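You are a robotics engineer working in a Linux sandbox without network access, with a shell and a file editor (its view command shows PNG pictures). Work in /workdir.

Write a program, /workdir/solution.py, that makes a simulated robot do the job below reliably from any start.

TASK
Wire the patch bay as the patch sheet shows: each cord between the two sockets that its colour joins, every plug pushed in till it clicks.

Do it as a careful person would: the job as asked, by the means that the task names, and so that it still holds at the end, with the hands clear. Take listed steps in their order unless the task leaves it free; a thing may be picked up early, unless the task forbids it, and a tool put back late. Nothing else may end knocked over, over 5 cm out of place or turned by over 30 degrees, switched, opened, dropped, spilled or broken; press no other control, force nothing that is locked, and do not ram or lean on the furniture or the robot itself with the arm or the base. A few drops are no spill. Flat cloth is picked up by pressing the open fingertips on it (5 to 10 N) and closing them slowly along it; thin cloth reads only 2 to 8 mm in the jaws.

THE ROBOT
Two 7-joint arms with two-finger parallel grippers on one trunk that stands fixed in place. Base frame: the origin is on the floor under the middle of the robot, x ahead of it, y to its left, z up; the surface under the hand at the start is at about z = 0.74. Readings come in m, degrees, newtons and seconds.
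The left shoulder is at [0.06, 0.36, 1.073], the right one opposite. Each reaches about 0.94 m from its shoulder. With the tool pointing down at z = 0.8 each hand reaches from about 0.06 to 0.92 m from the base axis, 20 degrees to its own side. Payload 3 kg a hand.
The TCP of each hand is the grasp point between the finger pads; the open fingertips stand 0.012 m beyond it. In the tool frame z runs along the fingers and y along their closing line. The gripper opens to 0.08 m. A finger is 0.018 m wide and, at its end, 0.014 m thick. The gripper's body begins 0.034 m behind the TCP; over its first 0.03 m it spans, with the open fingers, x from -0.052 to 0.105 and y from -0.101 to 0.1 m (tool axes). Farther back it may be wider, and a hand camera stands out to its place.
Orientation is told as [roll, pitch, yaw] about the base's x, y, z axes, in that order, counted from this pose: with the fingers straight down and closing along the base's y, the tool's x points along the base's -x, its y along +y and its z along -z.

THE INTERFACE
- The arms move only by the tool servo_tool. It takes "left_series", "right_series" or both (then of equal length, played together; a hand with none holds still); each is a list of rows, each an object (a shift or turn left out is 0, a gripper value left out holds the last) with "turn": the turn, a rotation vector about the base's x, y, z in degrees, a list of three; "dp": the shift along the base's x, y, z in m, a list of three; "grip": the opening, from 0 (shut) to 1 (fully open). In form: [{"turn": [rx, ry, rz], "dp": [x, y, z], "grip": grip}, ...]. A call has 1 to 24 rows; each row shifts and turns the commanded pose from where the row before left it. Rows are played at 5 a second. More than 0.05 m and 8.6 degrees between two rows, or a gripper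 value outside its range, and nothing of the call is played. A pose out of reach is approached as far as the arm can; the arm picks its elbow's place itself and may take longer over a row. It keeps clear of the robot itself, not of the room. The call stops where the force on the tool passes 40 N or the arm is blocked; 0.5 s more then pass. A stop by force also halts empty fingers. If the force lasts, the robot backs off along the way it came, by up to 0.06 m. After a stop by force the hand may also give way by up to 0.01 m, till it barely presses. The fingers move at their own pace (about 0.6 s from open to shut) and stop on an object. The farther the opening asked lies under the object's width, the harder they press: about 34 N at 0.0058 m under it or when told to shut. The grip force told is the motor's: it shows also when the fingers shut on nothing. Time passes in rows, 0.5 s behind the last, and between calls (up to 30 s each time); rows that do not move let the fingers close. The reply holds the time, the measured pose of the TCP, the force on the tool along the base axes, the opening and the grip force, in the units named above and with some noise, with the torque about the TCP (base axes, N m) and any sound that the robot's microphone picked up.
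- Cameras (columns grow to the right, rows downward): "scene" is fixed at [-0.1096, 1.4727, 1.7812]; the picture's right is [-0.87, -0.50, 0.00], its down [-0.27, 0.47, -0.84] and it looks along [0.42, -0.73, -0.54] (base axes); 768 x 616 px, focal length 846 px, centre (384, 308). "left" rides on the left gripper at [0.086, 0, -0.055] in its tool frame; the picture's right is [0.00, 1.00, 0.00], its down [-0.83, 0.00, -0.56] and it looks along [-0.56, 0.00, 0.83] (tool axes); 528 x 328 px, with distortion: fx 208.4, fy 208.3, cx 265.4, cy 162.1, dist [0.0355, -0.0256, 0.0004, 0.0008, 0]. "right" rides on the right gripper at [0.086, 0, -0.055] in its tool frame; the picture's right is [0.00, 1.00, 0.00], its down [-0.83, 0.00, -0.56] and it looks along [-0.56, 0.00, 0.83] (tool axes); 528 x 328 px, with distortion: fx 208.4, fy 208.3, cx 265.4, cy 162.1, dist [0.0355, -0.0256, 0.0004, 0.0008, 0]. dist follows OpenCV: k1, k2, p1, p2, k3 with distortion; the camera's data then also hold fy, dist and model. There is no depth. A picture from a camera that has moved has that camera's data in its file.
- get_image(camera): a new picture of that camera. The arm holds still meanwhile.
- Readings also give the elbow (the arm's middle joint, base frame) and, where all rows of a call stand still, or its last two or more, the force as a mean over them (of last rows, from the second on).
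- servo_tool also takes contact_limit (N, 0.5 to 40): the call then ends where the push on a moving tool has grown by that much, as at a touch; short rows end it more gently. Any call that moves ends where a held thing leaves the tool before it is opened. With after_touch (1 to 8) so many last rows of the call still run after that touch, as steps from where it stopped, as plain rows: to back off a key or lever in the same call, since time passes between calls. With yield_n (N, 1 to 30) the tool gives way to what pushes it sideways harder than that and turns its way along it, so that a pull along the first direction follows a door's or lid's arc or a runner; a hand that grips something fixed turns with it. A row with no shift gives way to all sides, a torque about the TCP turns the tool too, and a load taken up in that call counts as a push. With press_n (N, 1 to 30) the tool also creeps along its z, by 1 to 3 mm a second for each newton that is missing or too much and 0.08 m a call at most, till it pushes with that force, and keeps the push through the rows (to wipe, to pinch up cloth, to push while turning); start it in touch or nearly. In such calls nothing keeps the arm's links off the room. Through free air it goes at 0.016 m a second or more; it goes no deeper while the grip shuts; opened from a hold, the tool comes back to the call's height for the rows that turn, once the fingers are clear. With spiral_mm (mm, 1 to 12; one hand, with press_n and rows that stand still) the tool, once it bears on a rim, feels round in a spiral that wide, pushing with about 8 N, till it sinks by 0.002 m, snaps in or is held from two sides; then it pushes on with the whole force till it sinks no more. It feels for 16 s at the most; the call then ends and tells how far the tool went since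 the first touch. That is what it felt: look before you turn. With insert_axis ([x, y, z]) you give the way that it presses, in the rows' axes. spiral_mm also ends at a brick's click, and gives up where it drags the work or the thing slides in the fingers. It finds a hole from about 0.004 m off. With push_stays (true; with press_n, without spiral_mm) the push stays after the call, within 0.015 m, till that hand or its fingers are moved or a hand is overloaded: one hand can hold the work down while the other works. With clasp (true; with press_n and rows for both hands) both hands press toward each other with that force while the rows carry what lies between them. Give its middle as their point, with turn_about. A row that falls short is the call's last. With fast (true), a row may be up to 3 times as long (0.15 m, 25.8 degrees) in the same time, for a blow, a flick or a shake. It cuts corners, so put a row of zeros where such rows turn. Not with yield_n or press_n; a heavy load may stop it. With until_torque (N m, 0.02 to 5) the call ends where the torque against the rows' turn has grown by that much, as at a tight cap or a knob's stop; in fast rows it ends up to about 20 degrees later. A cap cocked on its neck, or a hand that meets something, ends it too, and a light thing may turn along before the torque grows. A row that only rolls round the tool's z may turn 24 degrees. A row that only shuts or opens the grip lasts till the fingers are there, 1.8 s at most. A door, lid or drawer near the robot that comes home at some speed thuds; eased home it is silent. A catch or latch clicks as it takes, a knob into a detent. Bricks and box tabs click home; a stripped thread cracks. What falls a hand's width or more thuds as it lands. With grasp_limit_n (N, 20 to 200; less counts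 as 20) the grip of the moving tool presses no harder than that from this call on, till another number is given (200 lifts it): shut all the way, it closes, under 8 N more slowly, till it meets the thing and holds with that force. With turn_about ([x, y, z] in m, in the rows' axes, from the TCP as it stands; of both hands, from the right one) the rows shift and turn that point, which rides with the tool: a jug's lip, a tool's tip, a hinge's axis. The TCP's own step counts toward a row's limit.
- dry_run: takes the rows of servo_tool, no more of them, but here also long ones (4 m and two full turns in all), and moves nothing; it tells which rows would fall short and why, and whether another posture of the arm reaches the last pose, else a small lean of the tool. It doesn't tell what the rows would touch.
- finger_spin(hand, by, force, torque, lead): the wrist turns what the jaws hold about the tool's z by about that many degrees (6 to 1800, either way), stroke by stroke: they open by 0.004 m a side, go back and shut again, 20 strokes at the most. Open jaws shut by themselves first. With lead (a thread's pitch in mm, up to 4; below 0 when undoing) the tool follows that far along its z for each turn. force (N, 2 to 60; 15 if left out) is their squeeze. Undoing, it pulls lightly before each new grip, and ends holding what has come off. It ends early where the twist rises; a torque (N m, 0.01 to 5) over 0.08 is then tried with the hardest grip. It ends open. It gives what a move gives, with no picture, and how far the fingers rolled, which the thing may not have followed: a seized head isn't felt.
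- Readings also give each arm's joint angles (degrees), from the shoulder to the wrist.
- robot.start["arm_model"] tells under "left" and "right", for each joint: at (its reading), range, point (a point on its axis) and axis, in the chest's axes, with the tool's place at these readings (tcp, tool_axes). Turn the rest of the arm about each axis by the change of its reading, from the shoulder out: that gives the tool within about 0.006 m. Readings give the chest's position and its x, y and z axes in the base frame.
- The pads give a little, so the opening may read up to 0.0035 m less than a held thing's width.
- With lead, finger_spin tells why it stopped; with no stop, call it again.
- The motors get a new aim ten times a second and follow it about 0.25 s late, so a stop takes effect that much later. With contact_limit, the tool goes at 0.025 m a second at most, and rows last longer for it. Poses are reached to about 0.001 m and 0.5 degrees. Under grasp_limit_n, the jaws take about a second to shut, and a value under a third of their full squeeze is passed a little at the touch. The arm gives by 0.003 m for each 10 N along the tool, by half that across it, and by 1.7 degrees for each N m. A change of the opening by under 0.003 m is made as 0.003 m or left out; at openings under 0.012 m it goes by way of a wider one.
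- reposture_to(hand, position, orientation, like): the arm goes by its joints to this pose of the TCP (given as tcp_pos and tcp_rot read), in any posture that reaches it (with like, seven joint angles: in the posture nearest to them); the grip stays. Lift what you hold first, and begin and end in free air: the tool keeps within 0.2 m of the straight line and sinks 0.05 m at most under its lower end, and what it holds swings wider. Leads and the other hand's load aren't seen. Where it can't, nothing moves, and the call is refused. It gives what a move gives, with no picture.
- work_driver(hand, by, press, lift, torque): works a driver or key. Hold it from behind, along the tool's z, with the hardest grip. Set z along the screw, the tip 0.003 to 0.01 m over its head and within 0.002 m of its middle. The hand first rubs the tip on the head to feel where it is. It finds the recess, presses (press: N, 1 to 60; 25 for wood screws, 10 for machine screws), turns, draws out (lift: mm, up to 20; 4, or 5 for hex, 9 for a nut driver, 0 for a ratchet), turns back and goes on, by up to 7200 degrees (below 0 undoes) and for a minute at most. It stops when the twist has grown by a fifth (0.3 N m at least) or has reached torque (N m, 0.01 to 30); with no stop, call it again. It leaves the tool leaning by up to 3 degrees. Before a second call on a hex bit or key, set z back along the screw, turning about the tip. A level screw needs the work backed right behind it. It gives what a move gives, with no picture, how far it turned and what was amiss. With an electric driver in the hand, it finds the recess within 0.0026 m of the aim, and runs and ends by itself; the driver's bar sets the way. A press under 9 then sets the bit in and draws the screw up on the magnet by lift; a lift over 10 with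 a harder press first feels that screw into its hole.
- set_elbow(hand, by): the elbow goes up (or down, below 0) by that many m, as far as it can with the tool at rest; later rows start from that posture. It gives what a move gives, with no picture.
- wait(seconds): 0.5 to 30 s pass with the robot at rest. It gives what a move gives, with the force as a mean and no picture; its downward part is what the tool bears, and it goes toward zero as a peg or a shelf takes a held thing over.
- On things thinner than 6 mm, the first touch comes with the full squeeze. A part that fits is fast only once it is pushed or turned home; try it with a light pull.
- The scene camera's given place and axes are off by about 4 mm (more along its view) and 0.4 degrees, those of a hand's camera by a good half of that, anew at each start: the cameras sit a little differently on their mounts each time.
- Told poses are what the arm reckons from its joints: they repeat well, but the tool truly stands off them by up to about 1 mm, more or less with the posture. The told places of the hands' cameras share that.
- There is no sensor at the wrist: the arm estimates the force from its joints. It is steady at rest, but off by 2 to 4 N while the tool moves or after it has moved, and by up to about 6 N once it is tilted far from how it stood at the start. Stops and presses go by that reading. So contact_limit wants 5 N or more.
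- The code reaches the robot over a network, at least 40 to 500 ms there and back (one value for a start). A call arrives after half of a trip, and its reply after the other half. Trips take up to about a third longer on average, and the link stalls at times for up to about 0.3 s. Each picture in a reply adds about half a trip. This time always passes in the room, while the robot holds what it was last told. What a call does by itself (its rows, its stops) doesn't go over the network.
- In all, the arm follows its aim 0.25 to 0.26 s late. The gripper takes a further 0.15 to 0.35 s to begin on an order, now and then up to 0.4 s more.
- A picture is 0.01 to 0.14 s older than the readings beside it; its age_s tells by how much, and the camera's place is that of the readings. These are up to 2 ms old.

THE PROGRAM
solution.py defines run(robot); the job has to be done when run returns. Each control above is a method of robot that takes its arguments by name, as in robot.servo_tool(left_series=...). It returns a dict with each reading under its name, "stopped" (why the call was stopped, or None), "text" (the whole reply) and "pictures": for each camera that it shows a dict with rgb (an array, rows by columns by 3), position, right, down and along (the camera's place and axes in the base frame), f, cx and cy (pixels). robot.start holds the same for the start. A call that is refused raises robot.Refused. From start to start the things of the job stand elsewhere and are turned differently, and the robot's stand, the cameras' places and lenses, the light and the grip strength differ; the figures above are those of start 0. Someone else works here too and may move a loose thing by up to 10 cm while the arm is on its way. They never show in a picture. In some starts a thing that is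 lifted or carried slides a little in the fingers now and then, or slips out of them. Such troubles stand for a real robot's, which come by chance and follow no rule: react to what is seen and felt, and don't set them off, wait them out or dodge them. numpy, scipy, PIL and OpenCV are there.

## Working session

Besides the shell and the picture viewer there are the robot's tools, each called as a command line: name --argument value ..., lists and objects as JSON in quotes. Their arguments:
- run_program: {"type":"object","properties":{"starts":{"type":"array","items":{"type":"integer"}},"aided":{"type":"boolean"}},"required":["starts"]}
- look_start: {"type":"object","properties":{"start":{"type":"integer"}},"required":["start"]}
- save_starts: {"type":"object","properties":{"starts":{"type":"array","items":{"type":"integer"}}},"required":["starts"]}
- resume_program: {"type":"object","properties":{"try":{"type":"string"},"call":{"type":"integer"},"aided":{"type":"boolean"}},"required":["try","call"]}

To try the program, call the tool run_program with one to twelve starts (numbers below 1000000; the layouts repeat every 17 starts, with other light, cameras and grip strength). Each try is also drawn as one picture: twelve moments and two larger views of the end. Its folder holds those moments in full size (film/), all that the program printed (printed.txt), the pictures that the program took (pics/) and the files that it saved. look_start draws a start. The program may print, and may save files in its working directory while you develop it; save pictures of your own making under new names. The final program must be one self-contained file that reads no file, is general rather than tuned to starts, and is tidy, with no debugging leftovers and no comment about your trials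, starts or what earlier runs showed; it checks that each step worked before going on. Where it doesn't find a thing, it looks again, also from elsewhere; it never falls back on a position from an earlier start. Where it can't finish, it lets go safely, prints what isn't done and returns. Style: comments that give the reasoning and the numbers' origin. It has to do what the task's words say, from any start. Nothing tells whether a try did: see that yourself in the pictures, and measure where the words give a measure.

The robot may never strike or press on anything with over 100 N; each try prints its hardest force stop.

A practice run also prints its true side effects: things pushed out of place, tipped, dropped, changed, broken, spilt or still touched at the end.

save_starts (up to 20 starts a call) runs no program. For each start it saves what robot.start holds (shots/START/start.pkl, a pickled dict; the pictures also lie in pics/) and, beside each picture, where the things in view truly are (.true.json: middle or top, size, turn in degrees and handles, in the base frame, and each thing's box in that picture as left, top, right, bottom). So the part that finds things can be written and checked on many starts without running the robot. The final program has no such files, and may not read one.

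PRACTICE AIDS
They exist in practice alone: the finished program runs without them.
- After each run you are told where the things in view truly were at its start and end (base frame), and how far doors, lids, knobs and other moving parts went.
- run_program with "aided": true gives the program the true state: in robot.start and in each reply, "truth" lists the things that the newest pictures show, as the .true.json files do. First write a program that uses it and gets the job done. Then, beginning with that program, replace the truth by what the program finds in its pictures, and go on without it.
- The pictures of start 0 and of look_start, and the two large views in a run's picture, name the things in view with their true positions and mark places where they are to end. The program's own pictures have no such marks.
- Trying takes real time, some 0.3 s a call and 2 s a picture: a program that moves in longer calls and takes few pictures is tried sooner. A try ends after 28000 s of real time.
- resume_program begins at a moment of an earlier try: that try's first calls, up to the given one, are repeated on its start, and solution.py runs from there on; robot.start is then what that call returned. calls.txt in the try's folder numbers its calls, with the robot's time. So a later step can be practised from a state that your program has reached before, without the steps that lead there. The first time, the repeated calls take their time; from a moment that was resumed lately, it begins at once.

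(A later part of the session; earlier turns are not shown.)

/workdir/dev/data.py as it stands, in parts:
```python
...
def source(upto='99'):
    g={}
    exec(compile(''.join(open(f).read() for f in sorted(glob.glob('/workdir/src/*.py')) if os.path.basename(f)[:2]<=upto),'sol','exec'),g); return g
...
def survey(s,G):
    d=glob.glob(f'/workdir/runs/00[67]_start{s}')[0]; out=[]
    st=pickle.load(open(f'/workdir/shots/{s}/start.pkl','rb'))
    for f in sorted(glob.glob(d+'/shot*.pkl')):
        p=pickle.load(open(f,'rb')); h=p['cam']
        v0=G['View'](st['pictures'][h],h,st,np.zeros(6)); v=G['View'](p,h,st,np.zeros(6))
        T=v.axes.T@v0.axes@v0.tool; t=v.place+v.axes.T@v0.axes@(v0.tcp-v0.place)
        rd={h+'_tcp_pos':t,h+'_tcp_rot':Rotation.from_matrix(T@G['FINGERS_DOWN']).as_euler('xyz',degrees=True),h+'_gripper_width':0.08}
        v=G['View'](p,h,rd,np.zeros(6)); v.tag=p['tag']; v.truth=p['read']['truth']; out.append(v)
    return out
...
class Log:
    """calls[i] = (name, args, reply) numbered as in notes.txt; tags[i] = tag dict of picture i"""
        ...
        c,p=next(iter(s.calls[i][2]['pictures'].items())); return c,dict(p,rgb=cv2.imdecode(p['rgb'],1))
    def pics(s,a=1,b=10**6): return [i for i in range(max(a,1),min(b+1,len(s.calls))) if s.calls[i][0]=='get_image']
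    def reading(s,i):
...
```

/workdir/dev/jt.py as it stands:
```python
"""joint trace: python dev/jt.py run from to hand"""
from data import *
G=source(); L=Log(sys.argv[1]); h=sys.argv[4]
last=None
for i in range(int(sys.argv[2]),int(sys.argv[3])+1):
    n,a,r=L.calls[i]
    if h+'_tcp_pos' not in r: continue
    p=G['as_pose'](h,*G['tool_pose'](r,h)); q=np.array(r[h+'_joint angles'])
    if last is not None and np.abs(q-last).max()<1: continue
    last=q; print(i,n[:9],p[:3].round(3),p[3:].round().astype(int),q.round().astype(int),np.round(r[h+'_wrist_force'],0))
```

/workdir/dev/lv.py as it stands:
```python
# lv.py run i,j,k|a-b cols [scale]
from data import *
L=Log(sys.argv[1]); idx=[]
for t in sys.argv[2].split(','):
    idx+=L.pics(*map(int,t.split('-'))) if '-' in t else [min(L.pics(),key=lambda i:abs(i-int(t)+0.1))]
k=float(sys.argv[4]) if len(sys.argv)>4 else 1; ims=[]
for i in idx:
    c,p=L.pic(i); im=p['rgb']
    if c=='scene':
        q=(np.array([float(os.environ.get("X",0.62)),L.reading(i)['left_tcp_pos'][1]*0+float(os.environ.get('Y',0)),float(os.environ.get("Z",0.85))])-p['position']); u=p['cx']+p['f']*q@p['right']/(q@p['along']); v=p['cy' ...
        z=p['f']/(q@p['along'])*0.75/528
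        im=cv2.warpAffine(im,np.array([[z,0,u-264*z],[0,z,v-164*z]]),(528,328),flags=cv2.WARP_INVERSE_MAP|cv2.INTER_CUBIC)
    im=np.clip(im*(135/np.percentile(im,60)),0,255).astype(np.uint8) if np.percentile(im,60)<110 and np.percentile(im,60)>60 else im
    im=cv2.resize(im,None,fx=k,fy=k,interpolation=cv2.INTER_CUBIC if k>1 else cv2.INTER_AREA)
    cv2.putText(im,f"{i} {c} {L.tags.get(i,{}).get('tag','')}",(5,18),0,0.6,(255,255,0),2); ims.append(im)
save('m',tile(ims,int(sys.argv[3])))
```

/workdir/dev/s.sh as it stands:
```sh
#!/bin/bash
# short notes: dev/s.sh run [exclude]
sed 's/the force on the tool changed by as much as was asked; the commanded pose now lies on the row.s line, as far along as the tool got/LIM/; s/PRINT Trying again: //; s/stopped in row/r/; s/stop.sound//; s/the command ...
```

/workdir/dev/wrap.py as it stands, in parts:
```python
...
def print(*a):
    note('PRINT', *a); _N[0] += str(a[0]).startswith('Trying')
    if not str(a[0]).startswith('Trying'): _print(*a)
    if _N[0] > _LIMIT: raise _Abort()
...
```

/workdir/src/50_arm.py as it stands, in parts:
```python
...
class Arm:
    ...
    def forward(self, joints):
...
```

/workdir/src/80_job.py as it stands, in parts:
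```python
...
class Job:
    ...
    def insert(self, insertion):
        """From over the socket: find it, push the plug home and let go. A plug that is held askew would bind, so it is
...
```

View /workdir/v/m.png

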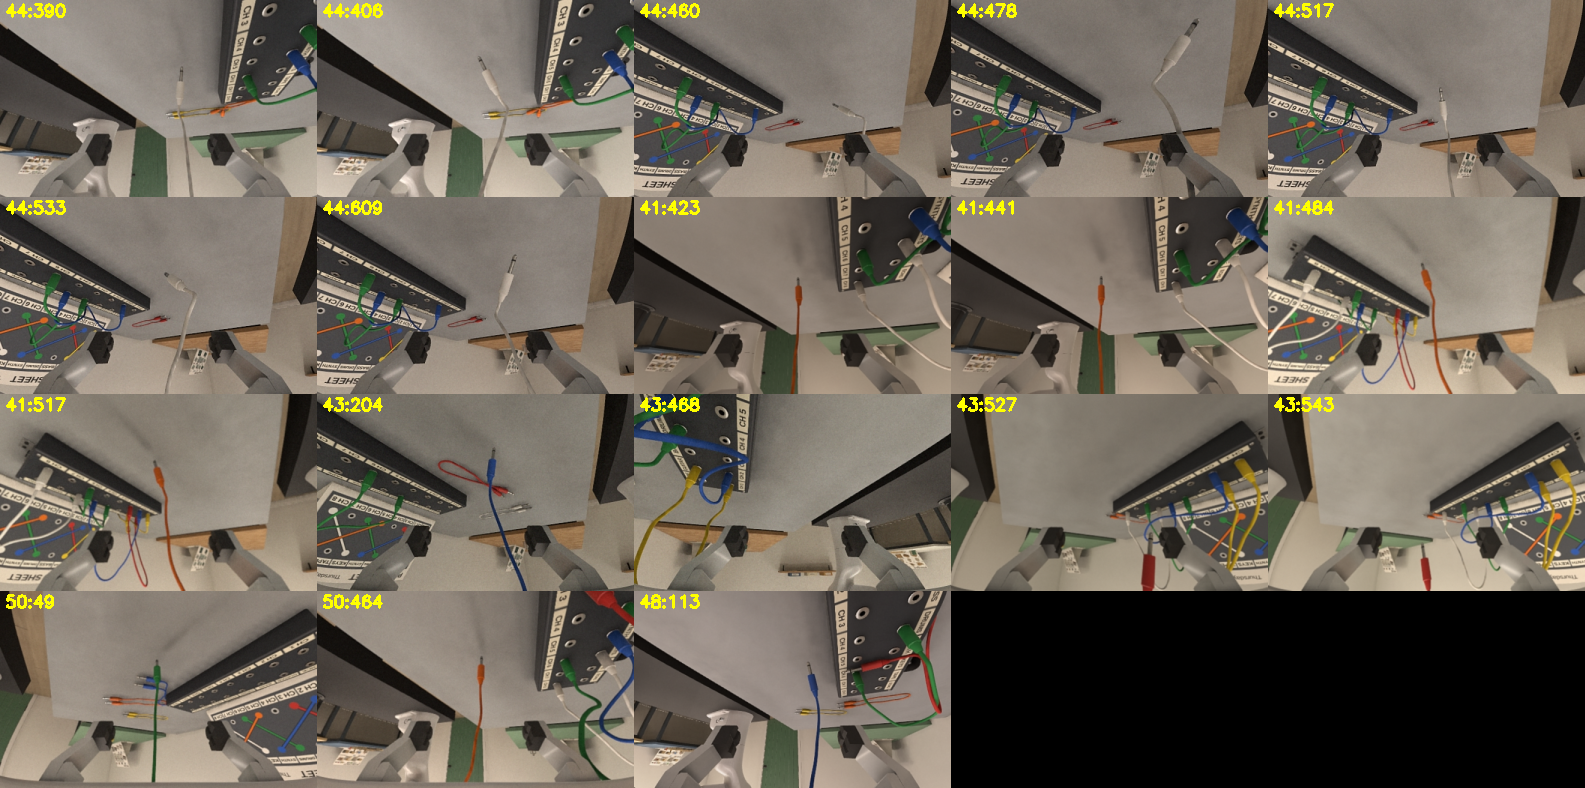

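```bash
cd /workdir && cat src/40_plug.py; sed -n 250,260p src/80_job.py
```

```text
# ---------------------------------------------------------------------------
# Plugs
# ---------------------------------------------------------------------------

# Places along a plug, from the middle of its barrel towards the tip.
TIP, RING, SHOULDER, HEEL, TAIL = 0.045, 0.0356, 0.016, -0.016, -0.028       # RING is the pin's black insulator
PIN_LENGTH, SEATED_HEIGHT = TIP - SHOULDER, SHOULDER - TAIL
BARREL, PIN = 0.007, 0.0032                   # radii
FIT_SHORT = 0.002                             # blur rounds the shoulder off, so a fitted outline lies this far back
LYING = TABLE + BARREL                        # height of a plug's axis when it lies flat
TABLE_EXTENT = ((0.28, 1.0), (-0.85, 0.85))   # where plugs are looked for


class Plug:
    def __init__(self, colour, middle, pin, score=1.0):
        self.colour, self.middle, self.pin, self.score = colour, np.asarray(middle, float), unit(pin), score

    def at(self, along):
        return self.middle + np.multiply.outer(along, self.pin)


def local_median(grey, size):
    return cv2.medianBlur(np.clip(grey * 128, 0, 255).astype(np.uint8), size) / np.float32(128)


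def table_brightness(view, grey, bare):
    """The table's grey round each pixel: a median over 0.07 m, which plugs and cords don't sway but shadows do."""
    size = 2 * int(np.clip(0.035 * view.focal[0] / (view.place[2] - TABLE), 15, 60)) + 1
    chequer = np.indices(grey.shape).sum(0) % 2 * 2           # as many lows as highs leave a median as it is
    median = local_median(np.where(bare, grey, chequer), size)
    enough = cv2.blur(bare.astype(np.float32), (size, size)) > 0.15
    return np.where(enough, np.clip(median, 0.45, 2), 1).astype(np.float32)


def add_evidence(view, bay, sheet):
    """Give the view a map for each colour: +1 on that colour, -1 off it, 0 where the picture can't tell."""
    rgb = balanced(view)
    shares = colour_shares(rgb)
    coloured = np.minimum(sum(shares[colour] for colour in HUES), 1)
    _, y, z = np.moveaxis(view.on_plane(sheet, 0), 2, 0)
    known = (view.free > 0) & ~((np.abs(y) < SHEET_HALF_WIDTH + 0.005) & (z > SHEET_SPAN[0]) & (z < SHEET_SPAN[1]))
    top = np.abs(view.on_plane(bay, 2)[..., :2])
    case = (top < BAY_HALF + 0.002).all(2)
    # The label strips and the sockets' rings are as light as a white plug.
    printed = case & ((np.abs(top[..., 0] - np.mean(LABEL_BAND)) < np.ptp(LABEL_BAND) / 2 + 0.002)
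                      | (np.hypot(top[..., 0] - ROW_GAP / 2, top[..., 1] % PITCH - PITCH / 2) < 0.009))
    view.grey = rgb.mean(2)
    table = table_brightness(view, view.grey, known & ~case & (coloured < 0.2) & (view.grey > 0.45))
    table[case] = 0.55                        # over the dark case, white in shade stands out as well
    # White is 1.6 times as light as the table on top, and about 1.2 times towards its flanks.
    shares["white"] = np.clip((view.grey / table - 1.05) / 0.3, 0, 1) * shares["grey"]
    view.evidence = {}
    for colour in COLOURS:
        share = shares[colour]
        covered = np.clip(coloured - (share if colour in HUES else 0), 0, 1)      # another cord may lie on top
        signed = (2 * share - 1 + covered) * (known if colour in HUES else known & ~printed)
        view.evidence[colour] = cv2.GaussianBlur(np.clip(signed, -1, 1).astype(np.float32), (0, 0), 0.6)
    view.coloured, view.known = coloured, known.astype(np.float32)


WHITE_LIFT = 0.0035
# The outline of barrel and cone as (place along the plug, radius).
FLANK = np.array([(s, BARREL) for s in np.linspace(0.014, -0.014, 7)]
                 + [(-0.0185, 0.0052), (-0.022, 0.0043), (-0.0255, 0.0035)])


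def outline_score(views, colour, middles, pins):
    """How well plugs at these poses match the pictures: about 0.8 for a plug, 0.35 for bare cord."""
    total = weight = 0
    along, radius = FLANK.T
    shown = middles
    if colour == "white":         # only its lit upper side stands out from the table
        shown, radius = middles + WHITE_LIFT * (UP - pins[:, 2:] * pins), radius * 0.92
    for view in views:
        sight = shown - view.place
        distance = np.linalg.norm(sight, axis=1, keepdims=True)
        sight = sight / distance
        end_on = (sight * pins).sum(1, keepdims=True)
        across = unit(np.cross(pins, sight))
        ahead = unit(pins - end_on * sight)                       # the pin's direction in the picture
        rim = np.cross(across, pins) * -np.sign(end_on)           # the side of the shoulder that shows foremost
        margin = np.maximum(1.3 * distance / view.focal[0], 0.001)
        axis = shown[:, None] + along[:, None] * pins[:, None]
        inside, outside = [axis[:, ::2]], []
        for side in (1, -1):
            inside.append(axis + side * (radius - margin)[..., None] * across[:, None])
            outside.append(axis + side * (radius + margin)[..., None] * across[:, None])
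            for spread in (0.7, 0.8, 0.9):
                edge = shown + SHOULDER * pins + radius[0] * (side * spread * across + np.sqrt(1 - spread ** 2) * rim)
                inside.append((edge - margin * ahead - side * 0.5 * margin * across)[:, None])
                outside.append((edge + margin * ahead)[:, None])
        inside, outside = np.concatenate(inside, 1), np.concatenate(outside, 1)
        values = view.look_up(view.evidence[colour], np.concatenate([inside, outside], 1))
        count = inside.shape[1]
        nearness = 1 / distance.mean()                            # a nearer picture tells more
        total = total + nearness * (values[:, :count].mean(1) - values[:, count:].mean(1)) / 2
        weight += nearness
    slope = np.abs(pins[:, 2])
    lowest = np.minimum(middles[:, 2] - SHOULDER * slope - BARREL * np.sqrt(1 - np.minimum(slope, 1) ** 2),
                        middles[:, 2] + TIP * pins[:, 2])
    return total / weight - 30 * np.maximum(TABLE - 0.001 - lowest, 0)


def pin_score(views, plug):
    """0 to 1: a bare metal pin stands out ahead of the barrel, and ends at the tip."""
    scores = []
    for view in views:
        across = unit(np.cross(plug.pin, plug.middle - view.place))
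        axis = plug.at(np.r_[np.linspace(0.021, 0.033, 5), 0.041, np.linspace(0.051, 0.057, 3)])
        strip = axis[:, None] + np.array([-6, -2, -1, 0, 1, 2, 6])[:, None] * 0.001 * across
        if view.look_up(view.known, axis).mean() < 0.7:
            continue
        grey = view.look_up(view.grey, strip)
        contrast = np.minimum(*[np.abs(grey[:, 1:-1] - grey[:, [k]]).max(1) for k in (0, -1)])
        metal = np.clip(contrast / 0.25 - 0.3, 0, 1) * (1 - view.look_up(view.coloured, axis))
        scores.append(metal[:6].mean() * (1 - 0.7 * metal[6:].min()))
    return np.mean(scores) if scores else 0.5


def climb(score, start, spread, samples=160):
    """The best parameters near `start`: sample round the estimate, move to the best eighth, and narrow in."""
    random = np.random.default_rng(0)
    mean, spread = np.array(start, float), np.diag(spread)
    for _ in range(8):
        trials = mean + random.standard_normal((samples, len(mean))) @ spread
        best = trials[np.argsort(-score(trials))[:20]]
        steps, mean = best - (mean + best.mean(0)) / 2, best.mean(0)
        spread = np.linalg.cholesky(steps.T @ steps / len(best) * 1.2 + 1e-14 * np.eye(len(mean))).T
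    return mean


def refine(views, plug, shift, tilt, level=False):
    """The best pose nearby; with `level` the plug keeps its height and slope."""
    def score(poses):
        return outline_score(views, plug.colour, poses[:, :3], unit(poses[:, 3:]))

    pose = climb(score, np.r_[plug.middle, plug.pin], np.outer([shift, tilt], [1, 1, not level]).ravel())
    return Plug(plug.colour, pose[:3], pose[3:], score(pose[None])[0])


def settle(views, plug):
    """The refined pose; flat on the table if that fits about as well, since two pictures tell a slope only to 5 degrees."""
    plug = refine(views, plug, 0.003, 0.2)
    if plug.middle[2] < LYING + 0.007 and abs(plug.pin[2]) < 0.35:
        flat = refine(views, Plug(plug.colour, [*plug.middle[:2], LYING], plug.pin * [1, 1, 0]), 0.002, 0.05, level=True)
        if flat.score > plug.score - 0.035:
            return flat
    return plug


def barrel_seeds(views, colour):
    """Points where the colour is too thick for a cord in one picture and also shows in the others."""
    soft = [cv2.GaussianBlur(view.evidence[colour], (0, 0), 1.5) for view in views]
    heights = np.arange(LYING, TABLE + 0.2, 0.002)
    seeds = []
    for view, image in zip(views, soft):
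        thickness = cv2.distanceTransform((view.evidence[colour] > 0).astype(np.uint8), cv2.DIST_L2, 5)
        thickness = cv2.GaussianBlur(thickness, (0, 0), 1.5)
        peaks = np.argwhere((thickness == ndimage.maximum_filter(thickness, 9)) & (thickness > 1.5))
        for v, u in peaks[np.argsort(-thickness[tuple(peaks.T)])][:40]:
            points = np.array([view.at_height([u, v], z) for z in heights])
            radius = thickness[v, u] * ((points - view.place) @ view.axes[2]) / view.focal[0]
            fits = (radius > 0.003) & (radius < 0.011) & (points[:, 2] < view.place[2] - 0.05)
            for axis, (low, high) in enumerate(TABLE_EXTENT):
                fits &= (points[:, axis] > low) & (points[:, axis] < high)
            support = sum(other.look_up(values, points) for other, values in zip(views, soft) if other is not view)
            support = np.where(fits, support - 2 * (heights - LYING), -9)
            if support.max() > 0.3:
                seeds.append((support.max() + 200 * radius[support.argmax()], points[support.argmax()]))
    kept = []
    for _, point in sorted(seeds, key=lambda seed: -seed[0]):
        if all(np.linalg.norm(point - other) > 0.014 for other in kept):
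            kept.append(point)
    return kept[:8]


def sphere(count):
    z = np.linspace(-1, 1, count)
    angle = np.arange(count) * np.pi * (3 - np.sqrt(5))
    return np.c_[np.sqrt(1 - z * z) * np.cos(angle), np.sqrt(1 - z * z) * np.sin(angle), z]


def showing(views, colour, point):
    """The views in which a plug at this point would be in sight."""
    around = point + 0.015 * sphere(12)
    return [view for view in views if np.abs(view.look_up(view.evidence[colour], around)).mean() > 0.35]


def find_plugs(views, colour):
    """The plugs of a colour that at least two of the views show, the best match first."""
    directions = sphere(400)
    plugs = []
    for seed in barrel_seeds(views, colour):
        seen = showing(views, colour, seed)
        if len(seen) < 2 or any(np.linalg.norm(p.at([0.008, -0.008, -0.02]) - seed, axis=1).min() < 0.009 for p in plugs):
            continue
        pins = np.tile(directions, (3, 1))
        middles = seed + np.repeat([-0.006, 0, 0.006], len(directions))[:, None] * pins
        best = outline_score(seen, colour, middles, pins).argmax()
        first = settle(seen, Plug(colour, middles[best], pins[best]))
        # Barrel and cone are nearly alike end for end, so the other way round gets its own try.
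        both = [first, settle(seen, Plug(colour, first.at(-0.004), -first.pin))]
        for plug in both:
            plug.score += 0.3 * (pin_score(seen, plug) - 1)
        plug = max(both, key=lambda p: p.score)
        if plug.score > 0.3:
            plugs.append(plug)
    plugs.sort(key=lambda p: -p.score)
    return [p for i, p in enumerate(plugs) if all(np.linalg.norm(p.middle - q.middle) > 0.012 for q in plugs[:i])]


def find_hanging_white(views, spot):
    """Hanging, a white barrel is as grey as the table. What shows is its dark pin and the lit rim of its heel."""
    maps = []
    for view in views:
        ratio = cv2.GaussianBlur(view.grey, (0, 0), 0.6) / np.maximum(local_median(view.grey, 25), 0.6)
        plain = view.known * (1 - view.coloured) * (ndimage.minimum_filter(local_median(view.grey, 15), 9) > 0.65)
        maps.append([np.float32(plain * np.clip(x, 0, 1)) for x in ((0.9 - ratio) / 0.35, (ratio - 1.03) / 0.25)])
        view.evidence["white"] = np.float32(plain * np.clip(np.abs(ratio - 1) / 0.1 - 0.5, -0.5, 0.4))    # its faint cord

    def score(poses):
        middles, pins, total = poses[:, None, :3], unit(poses[:, None, 3:]), 0
        for view, (dark, light) in zip(views, maps):
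            sight = unit(middles - view.place)
            across = unit(np.cross(pins, sight))
            near = np.cross(pins, across)
            hidden = BARREL * np.abs((sight * pins).sum(2) / (sight * near).sum(2))[..., None]    # by the barrel's rim
            root, tip = middles + (SHOULDER + hidden) * pins, middles + TIP * pins
            bar = root + np.linspace(0.1, 0.9, 6)[:, None] * (tip - root)
            around = [bar + 1.6 * PIN * across, bar - 1.6 * PIN * across, root - 0.002 * pins, tip + 0.003 * pins]
            arc = np.radians(np.linspace(-80, 80, 7))[:, None]
            rim = middles + HEEL * pins + 0.0062 * (np.cos(arc) * near + np.sin(arc) * across)
            total = total + view.look_up(dark, bar).mean(1) - sum(view.look_up(dark, p).mean(1) for p in around) / 3
            total = total + (view.look_up(light, rim) - view.look_up(light, rim + 0.004 * pins)).mean(1)
        return total / (1.5 * len(views))

    points = (spot + grid(*[np.arange(-0.07, 0.07, 0.002)] * 2, np.arange(-0.055, 0.02, 0.003))).reshape(-1, 3)
    darkness = np.min([view.look_up(cv2.GaussianBlur(dark, (0, 0), 2), points) for view, (dark, _) in zip(views, maps)], 0)
    pins = np.tile(sphere(3000)[:400], (5, 1))                    # up to 43 degrees off plumb
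    poses = np.c_[points[darkness.argmax()] - np.repeat(np.linspace(0.027, 0.043, 5), 400)[:, None] * pins, pins]
    pose = climb(score, poses[score(poses).argmax()], np.repeat([0.0015, 0.04], 3))
    return Plug("white", pose[:3], pose[3:], score(pose[None])[0])


def plug_shows(view, colour, mouth):
    """Whether the foot of a barrel of that colour stands right on a socket. White is judged higher up, where it has
    the dark case behind it instead of the socket's ring."""
    near = unit((view.place - mouth) * [1, 1, 0])
    heights = np.linspace(0.002, 0.007, 4) + 0.011 * (colour == "white")
    face = grid([0.9 * BARREL], [-0.003, 0, 0.003], heights) @ np.array([near, np.cross(UP, near), UP])
    return view.look_up(view.evidence[colour], mouth + face).mean() > 0.2


def off_axis(points, plug):
    """Distance of points from the plug's axis, between its tail and its tip."""
    along = np.clip((points - plug.middle) @ plug.pin, TAIL, TIP)
    return np.linalg.norm(points - plug.at(along), axis=1)


def follow_cord(views, plug):
    """The first 0.2 m of a hanging plug's cord, step by step: where the pictures show it, else towards plumb."""
    soft = [cv2.GaussianBlur(view.evidence[plug.colour], (0, 0), 1.2) for view in views]
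    bends = 0.1 * grid(*[np.arange(-4, 5)] * 3).reshape(-1, 3)
    points, onward = [plug.at(TAIL)], -plug.pin
    for _ in range(25):
        ways = unit(onward + bends)
        seen = sum(view.look_up(image, points[-1] + 0.008 * ways) for view, image in zip(views, soft))
        plumb = unit(np.r_[(plug.middle - points[-1])[:2], 0.08])
        best = ways[(seen - (bends ** 2).sum(1) + 2 * ways @ plumb).argmax()]
        points.append(points[-1] + 0.008 * best)
        onward = unit(onward + best)
    return np.array(points)


def trace_cords(first, second):
    """{colour: points in space, about 5 mm apart}: each pixel is put at the lowest height where both views agree."""
    heights = TABLE + np.arange(0, 0.27, 0.002)
    cords = {}
    for colour in COLOURS:
        pixels = np.argwhere(first.evidence[colour][::2, ::2] > 0.3)[:, ::-1] * 2
        if len(pixels) == 0:
            continue
        pixels = pixels[::1 + len(pixels) // 1500]
        rays = first.rays(pixels)
        rays = rays[rays[:, 2] < -0.4]
        points = first.place + rays[:, None] * ((heights - first.place[2]) / rays[:, 2:])[..., None]
        agree = second.look_up(second.evidence[colour], points) > 0.2
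        begun = np.cumsum(agree, 1) > 0
        run = agree & (np.cumsum(begun & ~agree, 1) == 0)
        found = (run.sum(1) > 0) & (run.sum(1) < 25)          # a long run: the cord lies along the baseline
        points = (points * run[..., None]).sum(1)[found] / run.sum(1)[found, None]
        for axis, (low, high) in enumerate(TABLE_EXTENT):
            points = points[(points[:, axis] > low) & (points[:, axis] < high)]
        cords[colour] = points[np.unique(np.round(points / 0.005), axis=0, return_index=True)[1]]
    return cords
        lift = 0.0008 if self.hangings else 0.0025
        self.hangings += 1
        self.carry({hand: way}, within=0.02)
        self.rig.straighten(hand, 0.1)
        self.carry({hand: [down]}, step=0.015)
        self.carry({hand: [up]}, step=lift)

    def find_hanging(self, hand):
        """(hanging plug, its cord), from two places at the side. A second picture from each tells if it is still."""
        spot, pictures = self.station(hand) + 0.07 * UP, []
        for inward in (55, 110)[::-1 if self.goals[hand][0] == BACK else 1]:
```

```bash
cd /workdir && W=150 dev/s.sh 021_start43 'peck|hanging \(' | sed -n '/pick red/,/^#600/p' | head -34; X=0.5 Y=0.1 Z=0.95 python dev/lv.py 021_start43 382,385,402,420,437,453,457,507 4 0.75
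```

```text
#383 t984 pick red (0.683) [0.444 0.169 0.747] left [-84.9 -0 -0] 90 0.021 19.9 False
#385 t989 close 0.648 [0.713 -0.536 0] 0.539
#387 t992    r 5 (left hand): LIM None
#387 t992 down [0 0 0.014 -0.178 0 -0.099]
#387 t992 the fingers met something on their way to the red plug.
#399 t1013 pick red (0.682) [0.423 0.159 0.747] left [-241.4 -24.0 0] -66 0.028 7.23 False
#402 t1022 close 0.686 [1.4 -3.2 0] 0.14
#404 t1026    r 6 (left hand): LIM None
#404 t1026 down [0.001 -0 0.012 0.445 0.200 -0.100]
#404 t1026 the fingers met something on their way to the red plug.
#416 t1048 pick red (0.668) [0.445 0.170 0.747] right [96.4 0 0] -90 0.021 24 False
#420 t1059 close 0.661 [-3.0 2.4 -0] 3.62
#422 t1063    r 6 (right hand): LIM None
#422 t1063 down [0 0 0.014 0.232 -0.200 0.199]
#422 t1063 the fingers met something on their way to the red plug.
#434 t1084 pick red (0.681) [0.445 0.170 0.747] left [-83.5 -20.0 -0] 110 0.021 22.2 False
#436 t1089 close 0.622 [-0.361 0.441 0] 4.42
#439 t1094    r 6 (left hand): LIM None
#439 t1094 down [0 0 0.010 -0.145 0 0]
#439 t1094 the fingers met something on their way to the red plug.
#451 t1113 pick red (0.75, 0.748) [0.421 0.158 0.747] left [-56.7 -0 -0] 90 0.014 18.3 True
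#453 t1118 close 0.739 [-0.133 0.707 0] 0.127
#455 t1121    r 7 (left hand): LIM None
#455 t1121 down [0 -0 0.004 0.108 -0.100 0]
#456 t1122 grip 0.003
#468 t1143 the red plug was not seen hanging still.
#483 t1186    r 5 (left hand): the force on the tool passed its limit at 42 N (the readings are from after the stop);  None
#483 t1186 short right [0.448 -0.079 0.933 84.4 -24.8 0.400] [0.493 -0.085 0.935 110.0 -25.0 0] [114.2 -17.1 -83.3 150.4 11.3 17.8 -65.7]
#499 t1224 take right [176.4 72.8 11.9] -74 0.021 2.42
#507 t1244 grip 0.013
#508 t1244 stray right [0.458 0.034 0.852 175.9 72.8 11.4] ([0.449 -0.040 0.886 205.4 65.4 5.7], [0.440 -0.115 0.920 195.0 58.0 0]) [122.7 60.4 -64.3 
#509 t1246 elbow right 0.104 [83.9 32.6 -23.5 125.7 -87.2 59.2 -28.6] [46.2 31.3 16.1 125.8 -98.8 76.5 -29.4] 0.0018
#510 t1248 the right arm's joints would throw it off its way.
#512 t1262    r 6 (left hand): LIM None
```

View /workdir/v/m.png

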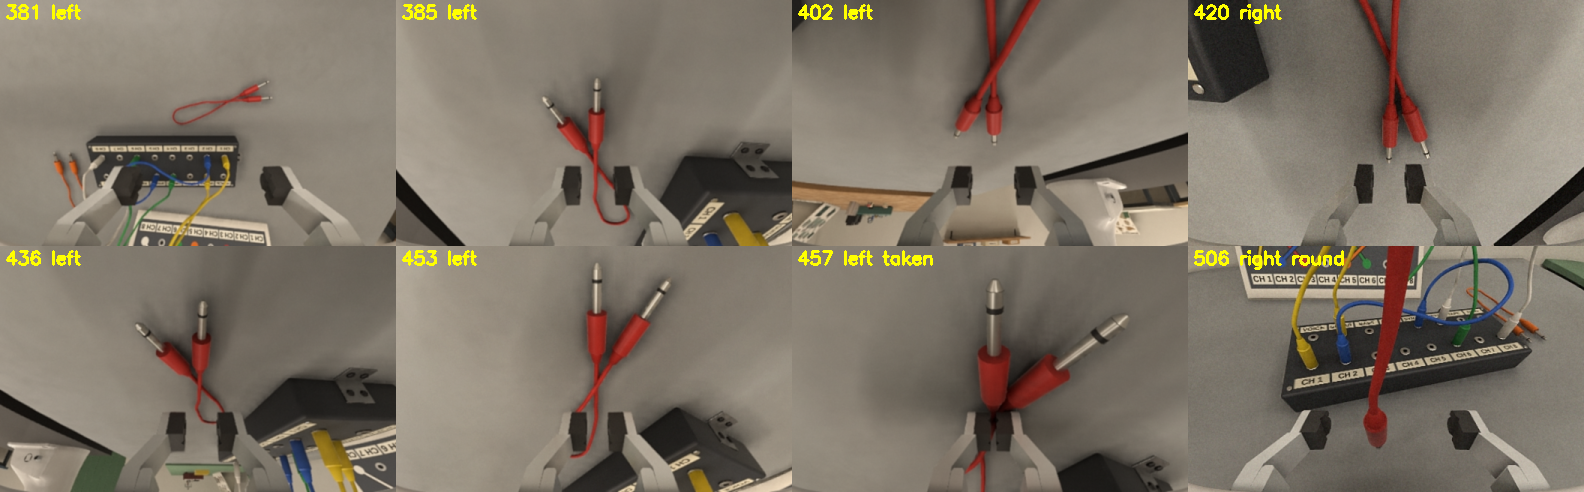

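```bash
cd /workdir && python - <<'E'
import sys; sys.path.insert(0,'dev')
from data import *
G=source(); L=Log('021_start43')
for i in range(476,486):
    n,a,r=L.calls[i]
    if 'left_tcp_pos' in r: print(i,n,[k for k in a],*[f"{G['as_pose'](h,*G['tool_pose'](r,h)).round(2)} F{np.round(r[h+'_wrist_force'])}" for h in ('left','right')],r.get('heard'))
r=L.calls[483][2]; print(r['right_joint angles'],r['left_joint angles'],r['right_elbow'])
for h in ('left','right'):
    A=G['Arm'](L.calls[0][2],h); print(h,A.forward(np.array([r[h+'_joint angles']]))[0][0][3:].round(2).tolist())
E
ls runs/021_start43/film; sed -n 256,268p src/80_job.py; python dev/lv.py 021_start43 465-484 4 0.75
```

```text
476 servo_tool ['left_series'] [  0.39  -0.03   1.13  30.   -10.1    0.2 ] F[-1. -1. -1.] [ 0.36 -0.55  1.15  0.2  -0.1  -0.2 ] F[-1. -0. -1.] None
477 servo_tool ['left_series'] [  0.39  -0.03   1.15  30.   -10.1    0.2 ] F[-0. -1. -1.] [ 0.36 -0.55  1.15  0.2  -0.1  -0.2 ] F[-1. -0. -1.] None
478 servo_tool ['left_series'] [  0.39  -0.03   1.17  30.   -10.1    0.2 ] F[ 0. -1. -1.] [ 0.36 -0.55  1.15  0.2  -0.1  -0.2 ] F[-1. -0. -2.] None
479 servo_tool ['left_series'] [  0.39  -0.03   1.17  30.   -10.1    0.2 ] F[ 0. -1. -0.] [ 0.36 -0.55  1.15  0.2  -0.1  -0.2 ] F[-1. -0. -2.] None
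480 servo_tool ['right_series'] [  0.39  -0.03   1.17  30.   -10.1    0.2 ] F[-0. -0.  0.] [  0.41  -0.07   0.94  55.2  -25.2    0.  ] F[-1. -2. -0.] None
483 servo_tool ['right_series'] [  0.41  -0.02   1.17  30.9  -10.9    0.5 ] F[-1. -1.  1.] [  0.45  -0.08   0.93  84.4  -24.8    0.4 ] F[-1. -2. -0.] None
484 servo_tool ['right_series'] [  0.41  -0.02   1.17  31.   -10.9    0.6 ] F[-0. -1.  0.] [  0.45  -0.08   0.95  84.4  -20.9   -0.1 ] F[ 0. -1. -2.] None
485 servo_tool ['right_series'] [  0.41  -0.02   1.17  31.   -10.9    0.6 ] F[-1.  0. -0.] [  0.42  -0.32   0.98  94.7  -62.1    0.2 ] F[-1.  1. -1.] None
[114.2, -17.1, -83.3, 150.4, 11.3, 17.8, -65.7] [0.1, -14.3, 46.7, 115.5, -0.4, 72.4, 77.1] [0.1692, -0.4031, 1.3782]
left [[0.04, 0.3, 1.39], [0.31, 0.02, 1.37], [0.31, 0.02, 1.37], [0.39, -0.03, 1.27]]
right [[0.17, -0.4, 1.38], [0.36, -0.19, 1.11], [0.36, -0.19, 1.11], [0.45, -0.12, 1.02]]
00_0s.png
01_82s.png
02_149s.png
03_302s.png
04_462s.png
05_731s.png
06_856s.png
07_1043s.png
08_1229s.png
09_1517s.png
10_1715s.png
11_1821s.png

    def find_hanging(self, hand):
        """(hanging plug, its cord), from two places at the side. A second picture from each tells if it is still."""
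        spot, pictures = self.station(hand) + 0.07 * UP, []
        for inward in (55, 110)[::-1 if self.goals[hand][0] == BACK else 1]:
            angles = np.array([-SIDE[hand] * inward, -25, 0])
            pose = np.r_[spot + 0.02 * UP - tool_axes(angles) @ (0.23 * CAMERA_ALONG + CAMERA_AT), angles]
            self.rig.move(hand, pose, within=0.02, opening=FULL_OPENING)
            pictures.append([self.glance(hand), self.glance(hand)])
        found = []
        for views in zip(*pictures):
            plugs = [find_hanging_white(views, spot)] if self.colour == "white" else self.loose_plugs(views, self.colour)
            note("hanging", [((p.middle - spot) * 1e3, p.pin, p.score) for p in plugs])
```

View /workdir/v/m.png

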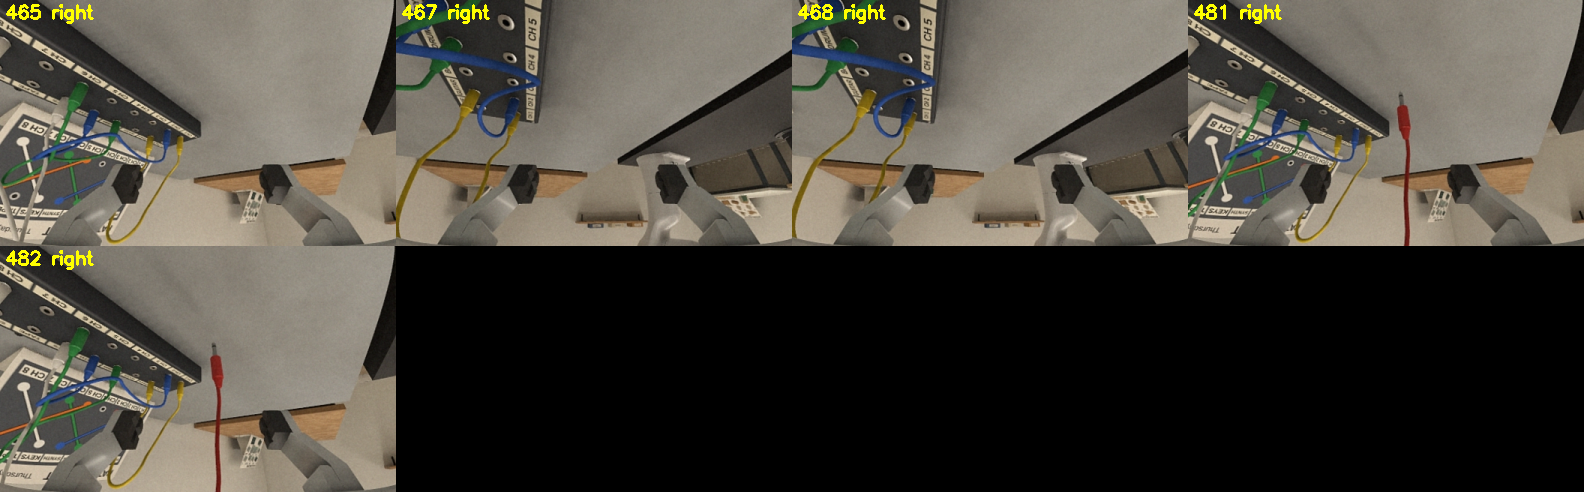

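```bash
cd /workdir && cat >> dev/data.py <<'E'
def bulk(G,arm,q):
    """spheres (centres, radii, names) of forearm and wrist"""
    P,A,tcp,T=[x[0] for x in arm.forward(np.asarray(q,float)[None])]
    el,w=P[3],P[5]; f=A[4]*np.sign(A[4]@(w-el)); z=T[:,2]; a7=tcp+z*((w-tcp)@z)
    C=[w-f*t for t in np.linspace(.2,.38,5)]+[w-f*t-A[5]*.085 for t in np.linspace(0,.2,7)]+[w+A[5]*t for t in (-.04,0.0)]+[(w+a7)/2,a7,a7+z*.05]
    return np.array(C),np.array([.06]*5+[.045]*7+[.055]*2+[.05,.05,.046]),['fore']*5+['plate']*7+['wrist']*5,tcp,T
def arm_gap(G,arms,q,w):
    B={h:bulk(G,arms[h],q[h]) for h in arms}; best=(9,'')
    d=np.linalg.norm(B['left'][0][:,None]-B['right'][0],axis=2)-B['left'][1][:,None]-B['right'][1]; best=(d.min(),'arms')
    for h,o in(('left','right'),('right','left')):
        C,R,N,_,_=B[h]; boxes=G['hand_boxes'](w[o])
        d=G['distances']((C-B[o][3])@B[o][4],boxes)-R; best=min(best,(d.min(),h[0]+N[d.argmin()]))
        pts=np.concatenate([m+(G['grid']((-1,1),(-1,0,1),(-1,1)).reshape(-1,3)*hf)@ax.T for m,hf,ax in G['hand_boxes'](w[h])]); pts=np.r_[pts,pts*[1,-1,1]]
        best=min(best,(G['distances']((pts@B[h][4].T+B[h][3]-B[o][3])@B[o][4],boxes).min(),'hands'))
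    return best
E
python - <<'E'
import sys; sys.path.insert(0,'dev')
from data import *
G=source(); out=[]
for d in sorted(glob.glob('runs/02[01]_*')):
    L=Log(d[5:]); arms={h:G['Arm'](L.calls[0][2],h) for h in G['SIDE']}; seen=[]
    for i,(n,a,r) in enumerate(L.calls):
        if n!='servo_tool' or np.linalg.norm(np.subtract(r['left_tcp_pos'],r['right_tcp_pos']))>.45: continue
        g=arm_gap(G,arms,{h:r[h+'_joint angles'] for h in arms},{h:r[h+'_gripper_width'] for h in arms})
        if g[0]<.04 and not(seen and i-seen[-1]<3): seen.append(i); out.append((round(float(g[0]),3),g[1],d[7:8]+d[-2:],i,[G['as_pose'](h,*G['tool_pose'](r,h))[2:5].round(2).tolist() for h in arms]))
print(len(out))
for o in sorted(out)[:16]: print(*o)
E
```

```text
201
-0.027 lplate 151 54 [[0.83, 38.7, 38.0], [1.17, 215.2, -5.9]]
-0.022 lplate 034 56 [[0.83, 40.9, 38.3], [1.17, 215.0, -6.2]]
-0.021 rfore 037 581 [[1.02, -180.0, 20.2], [0.93, -67.9, 66.0]]
-0.019 rfore 037 573 [[1.02, -179.8, 20.1], [0.94, -67.6, 66.0]]
-0.018 rfore 037 590 [[1.02, -179.8, 20.0], [0.93, -67.7, 66.3]]
-0.018 rfore 037 597 [[1.02, -179.8, 20.3], [0.93, -67.7, 66.1]]
-0.012 lplate 147 53 [[0.83, 43.0, 46.4], [1.17, 214.8, -5.8]]
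-0.011 lplate 154 99 [[0.83, 64.6, 45.8], [1.17, 154.8, -6.1]]
-0.01 lplate 151 51 [[0.87, 39.1, 37.9], [1.17, 215.2, -5.9]]
-0.008 lplate 034 53 [[0.87, 41.1, 38.0], [1.17, 215.0, -6.2]]
-0.007 lwrist 144 391 [[0.98, -110.2, -15.6], [1.17, 0.0, -34.0]]
-0.006 lplate 144 404 [[0.93, -110.3, -25.0], [1.17, 60.1, -33.9]]
-0.005 lwrist 150 67 [[0.98, -54.9, -14.8], [1.17, 155.2, -6.0]]
-0.004 rfore 037 578 [[1.07, -180.0, 20.2], [1.07, -67.9, 66.0]]
-0.004 rfore 037 587 [[1.07, -180.0, 20.4], [1.07, -67.4, 66.1]]
-0.004 rfore 037 594 [[1.07, -180.0, 20.0], [1.07, -66.5, 66.2]]
```

```bash
cd /workdir && python - <<'E'
import sys; sys.path.insert(0,'dev')
from data import *
G=source(); out=[]
# any call in which a hand that had no rows moved
for d in sorted(glob.glob('runs/01[789]_*')+glob.glob('runs/02[01]_*')):
    L=Log(d[5:]); arms={h:G['Arm'](L.calls[0][2],h) for h in G['SIDE']}; last=None
    for i,(n,a,r) in enumerate(L.calls):
        if 'left_tcp_pos' not in r: continue
        if last and n!='start':
            for h in arms:
                if h+'_series' in a or a.get('hand')==h or n=='get_image': continue
                m=np.linalg.norm(np.subtract(r[h+'_tcp_pos'],last[h+'_tcp_pos'])); dq=np.abs(np.subtract(r[h+'_joint angles'],last[h+'_joint angles'])).max()
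                if (m>.004 or dq>3) and min(G['as_pose'](k,*G['tool_pose'](r,k))[2] for k in arms)>.8 and r[h+'_tcp_pos'][2]>1.1:
                    print(d[5:],i,n,h,round(m,3),dq.round(1),np.round(r[h+'_wrist_force']),[G['as_pose'](k,*G['tool_pose'](r,k))[:5].round(2).tolist() for k in arms],arm_gap(G,arms,{k:r[k+'_joint angles'] for k in arms},{k:r[k+'_gripper_width'] for k in arms}))
        last=r
E
python dev/jt.py 021_start51 48 56 right; python dev/jt.py 021_start51 48 56 left
```

```text
50 servo_too [ 0.396 -0.023  1.169] [215  -6   0] [  38  -12    6  116    2   82 -172] [-1. -2. -0.]
50 servo_too [0.439 0.22  0.87 ] [39 10  0] [ 27   1  -9 152  16  34  44] [ 0. -2.  0.]
51 servo_too [0.483 0.051 0.866] [39 38  9] [ 30  27  -4 113  33  70  42] [ 1. -2. -1.]
52 servo_too [0.426 0.019 0.832] [39 38  8] [ 28  26   6 121  35  60  44] [ 2. -1.  0.]Traceback (most recent call last):
  File "<stdin>", line 6, in <module>
  File "/workdir/dev/data.py", line 27, in __init__
    with open(s.dir+'/log.pkl','rb') as f:
         ~~~~^^^^^^^^^^^^^^^^^^^^^^^
FileNotFoundError: [Errno 2] No such file or directory: '/workdir/runs/018_start21/log.pkl'
```

```bash
cd /workdir && python - <<'E'
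import sys; sys.path.insert(0,'dev')
from data import *
G=source(); out=[]
for d in sorted(glob.glob('runs/01[789]_*')+glob.glob('runs/02[01]_*')):
    if not os.path.exists(d+'/log.pkl'): continue
    L=Log(d[5:]); arms={h:G['Arm'](L.calls[0][2],h) for h in G['SIDE']}; last=None
    for i,(n,a,r) in enumerate(L.calls):
        if 'left_tcp_pos' not in r: continue
        if last and n!='start':
            for h in arms:
                if h+'_series' in a or a.get('hand')==h or n=='get_image': continue
                m=np.linalg.norm(np.subtract(r[h+'_tcp_pos'],last[h+'_tcp_pos'])); dq=np.abs(np.subtract(r[h+'_joint angles'],last[h+'_joint angles'])).max()
                if (m>.004 or dq>3) and r[h+'_tcp_pos'][2]>1.1 and abs(r[h+'_tcp_pos'][1])<.4:
                    print(d[5:],i,n,h,round(m,3),dq.round(1),np.round(r[h+'_wrist_force']),[G['as_pose'](k,*G['tool_pose'](r,k))[:5].round(2).tolist() for k in arms],arm_gap(G,arms,{k:r[k+'_joint angles'] for k in arms},{k:r[k+'_gripper_width'] for k in arms}))
        last=r
E
grep -o "stopped.*" runs/021_start43/notes.txt | grep "42 N" | head -2; grep -n "483\|482" runs/021_start43/calls.txt | head -3 | cut -c1-400
```

```text
020_start31 188 servo_tool left 0.009 0.6 [10. 14.  0.] [[0.41, -0.06, 1.17, -93.5, -5.6], [0.44, -0.09, 0.93, 110.3, -24.9]] (np.float32(0.049141653), 'hands')
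020_start31 191 servo_tool left 0.008 0.7 [ 1.  0. -1.] [[0.4, -0.07, 1.17, -94.7, -5.9], [0.36, -0.07, 0.94, 54.7, -24.9]] (np.float32(0.034952223), 'hands')
021_start43 483 servo_tool left 0.017 0.8 [-1. -1.  1.] [[0.41, -0.02, 1.17, 30.9, -10.9], [0.45, -0.08, 0.93, 84.4, -24.8]] (np.float32(0.025924597), 'hands')
021_start44 407 servo_tool right 0.008 0.9 [ -2. -19.   2.] [[0.51, 0.04, 0.98, -109.3, -15.1], [0.51, 0.0, 1.17, 59.1, -34.2]] (np.float64(0.013924790471792223), 'lplate')
021_start44 408 servo_tool right 0.007 0.9 [ 2. -0. -0.] [[0.46, 0.3, 0.98, -96.7, -62.2], [0.51, 0.01, 1.17, 60.1, -33.9]] (np.float32(0.30147046), 'hands')
021_start44 473 servo_tool left 0.01 0.9 [ 9. 17.  0.] [[0.46, -0.06, 1.17, -93.8, -5.5], [0.49, -0.09, 0.93, 110.2, -24.9]] (np.float32(0.051104147), 'hands')
021_start44 476 servo_tool left 0.01 0.9 [-0.  2.  0.] [[0.45, -0.07, 1.17, -94.9, -6.1], [0.41, -0.07, 0.94, 54.8, -25.1]] (np.float32(0.036960643), 'hands')
021_start44 528 servo_tool left 0.006 1.1 [8. 8. 0.] [[0.46, -0.07, 1.17, -93.8, -5.7], [0.49, -0.08, 0.93, 110.1, -24.9]] (np.float32(0.04563254), 'hands')
021_start44 531 servo_tool left 0.007 0.8 [-0.  2. -2.] [[0.46, -0.07, 1.17, -94.6, -6.1], [0.41, -0.08, 0.94, 54.7, -25.1]] (np.float32(0.038328283), 'hands')
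stopped in row 5 (left hand): the force on the tool passed its limit at 42 N (the readings are from after the stop); the commanded pose is now the measured one None
stopped in row 5 (left hand): the force on the tool passed its limit at 42 N (the readings are from after the stop); the commanded pose is now the measured one).
207:207 483.6 s servo_tool
482:482 1182.6 s get_image
483:483 1185.6 s servo_tool
```

```bash
cd /workdir && python - <<'E'
import sys; sys.path.insert(0,'dev')
from data import *
G=source()
def surf(w):
    pts=np.concatenate([m+(G['grid'](*[np.linspace(-1,1,7)]*3).reshape(-1,3)*hf)@ax.T for m,hf,ax in G['hand_boxes'](w)]); return np.r_[pts,pts*[1,-1,1]]
for run,i,car in(('020_start31',188,'left'),('021_start44',473,'left'),('021_start44',528,'left'),('021_start44',407,'right'),('021_start43',483,'left'),('020_start31',191,'left'),('021_start50',67,'right'),('021_start51',52,'right')):
    L=Log(run); r=L.calls[i][2]; o=G['OTHER'][car]; A=G['Arm'](L.calls[0][2],o); P,X,tcp,T=[x[0] for x in A.forward(np.array([r[o+'_joint angles']],float))]
    ct,cT=G['tool_pose'](r,car); S=surf(.013); W=S@cT.T+ct
    z=T[:,2]; w=P[5]; a7=tcp+z*((w-tcp)@z); f=X[4]*np.sign(X[4]@(w-P[3]))
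    print(run,i,np.round(r[o+'_joint angles']),np.round(r[car+'_wrist_force']))
    for name,C in(('axis7',[a7+z*t for t in np.linspace(-.05,.1,9)]),('axis6+',[w+X[5]*t for t in np.linspace(0,.09,7)]),('plate+',[w+X[5]*.085-f*t for t in np.linspace(0,.2,9)]),('plate-',[w-X[5]*.085-f*t for t in np.linspace(0,.2,9)]),('fore',[w-f*t for t in np.linspace(0,.38,14)])):
        d=np.linalg.norm(np.array(C)[:,None]-W,axis=2); k=np.unravel_index(d.argmin(),d.shape); print('   ',name,round(d.min(),3),k[0],S[k[1]].round(2),G['unit'](W[k[1]]-C[k[0]]).round(1),end=';')
    print()
E
```

```text
020_start31 188 [117. -24. -89. 145.   2.  32. -84.] [10. 14.  0.]
    axis7 0.108 0 [-0.05  0.02 -0.04] [-0.5  0.7  0.5];    axis6+ 0.065 6 [-0.01 -0.02  0.01] [0.4 0.9 0.1];    plate+ 0.068 0 [-0.01 -0.02  0.01] [0.4 0.9 0.1];    plate- 0.211 1 [-0.05  0.02 -0.04] [0.  0.8 0.6];    fore 0.136 1 [-0.05 -0.01 -0.04] [0.  0.8 0.6];
021_start44 473 [ 130.  -23. -104.  136.    4.   36.  -88.] [ 9. 17.  0.]
    axis7 0.108 0 [-0.05  0.02 -0.04] [-0.5  0.7  0.5];    axis6+ 0.061 6 [-0.01 -0.02  0.01] [0.4 0.9 0. ];    plate+ 0.064 0 [-0.01 -0.02  0.01] [0.4 0.9 0. ];    plate- 0.209 0 [-0.05  0.02 -0.04] [0.  0.8 0.6];    fore 0.132 1 [-0.05 -0.02 -0.04] [0.1 0.8 0.6];
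021_start44 528 [ 130.  -23. -104.  136.    4.   36.  -88.] [8. 8. 0.]
    axis7 0.104 0 [-0.05  0.02 -0.04] [-0.5  0.7  0.5];    axis6+ 0.056 6 [-0.01 -0.02  0.01] [0.5 0.9 0. ];    plate+ 0.059 0 [-0.01 -0.02  0.01] [0.4 0.9 0.1];    plate- 0.205 0 [-0.05  0.02 -0.04] [0.  0.8 0.7];    fore 0.128 1 [-0.05 -0.02 -0.04] [0.1 0.8 0.6];
021_start44 407 [-46.  33.  82. 127. -25.  47. -59.] [ -2. -19.   2.]
    axis7 0.063 4 [-0.01  0.02  0.01] [-0.4 -0.9  0.2];    axis6+ 0.121 0 [-0.02  0.1  -0.03] [-0.4 -0.8  0.4];    plate+ 0.185 0 [-0.01  0.02  0.01] [-0.2 -1.   0.1];    plate- 0.059 0 [-0.02  0.1  -0.03] [ 0.3 -0.9  0.4];    fore 0.121 0 [-0.02  0.1  -0.03] [-0.4 -0.8  0.4];
021_start43 483 [114. -17. -83. 150.  11.  18. -66.] [-1. -1.  1.]
    axis7 0.073 0 [ 0.02 -0.1  -0.03] [-0.1  0.9  0.4];    axis6+ 0.064 6 [ 0.1  -0.01 -0.05] [-0.1  0.4  0.9];    plate+ 0.059 2 [ 0.1  -0.01 -0.06] [0.  0.9 0.5];    plate- 0.195 1 [ 0.02 -0.1  -0.03] [0.3 0.8 0.5];    fore 0.138 1 [ 0.02 -0.1  -0.03] [0.6 0.6 0.5];
020_start31 191 [ 62. -14. -20. 168.   3.   1. -15.] [ 1.  0. -1.]
    axis7 0.091 0 [-0.02 -0.1  -0.03] [0.1 0.9 0.4];    axis6+ 0.165 4 [-0.02 -0.1  -0.03] [0.6 0.4 0.7];    plate+ 0.158 2 [-0.02 -0.1  -0.03] [0.8 0.4 0.4];    plate- 0.209 2 [-0.05 -0.02 -0.04] [0.5 0.8 0.5];    fore 0.168 2 [-0.02 -0.1  -0.03] [0.4 0.8 0.4];
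021_start50 67 [ 75. -14. -35. 151.  -9.  26.  -8.] [ 1. -0. -1.]
    axis7 0.043 2 [-0.02 -0.07 -0.03] [ 0.7 -0.6  0.3];    axis6+ 0.12 3 [-0.02 -0.1  -0.03] [ 0.6 -0.7  0.4];    plate+ 0.128 0 [-0.02 -0.1  -0.03] [ 0.3 -0.9  0.4];    plate- 0.131 0 [-0.05 -0.02 -0.04] [ 0.8 -0.4  0.4];    fore 0.126 0 [-0.02 -0.1  -0.03] [ 0.8 -0.4  0.4];
021_start51 52 [ 28.  26.   6. 121.  35.  60.  44.] [ 0. -0. -0.]
    axis7 0.204 0 [ 0.1   0.01 -0.05] [-0.4 -0.3  0.9];    axis6+ 0.169 0 [ 0.01 -0.02  0.01] [-0.5 -0.6  0.7];    plate+ 0.165 7 [ 0.02 -0.1  -0.03] [-0.2 -0.9  0.3];    plate- 0.02 8 [ 0.02 -0.08 -0.08] [-0.6 -0.7  0.4];    fore 0.085 6 [ 0.02 -0.1  -0.03] [-0.4 -0.9  0.2];
```

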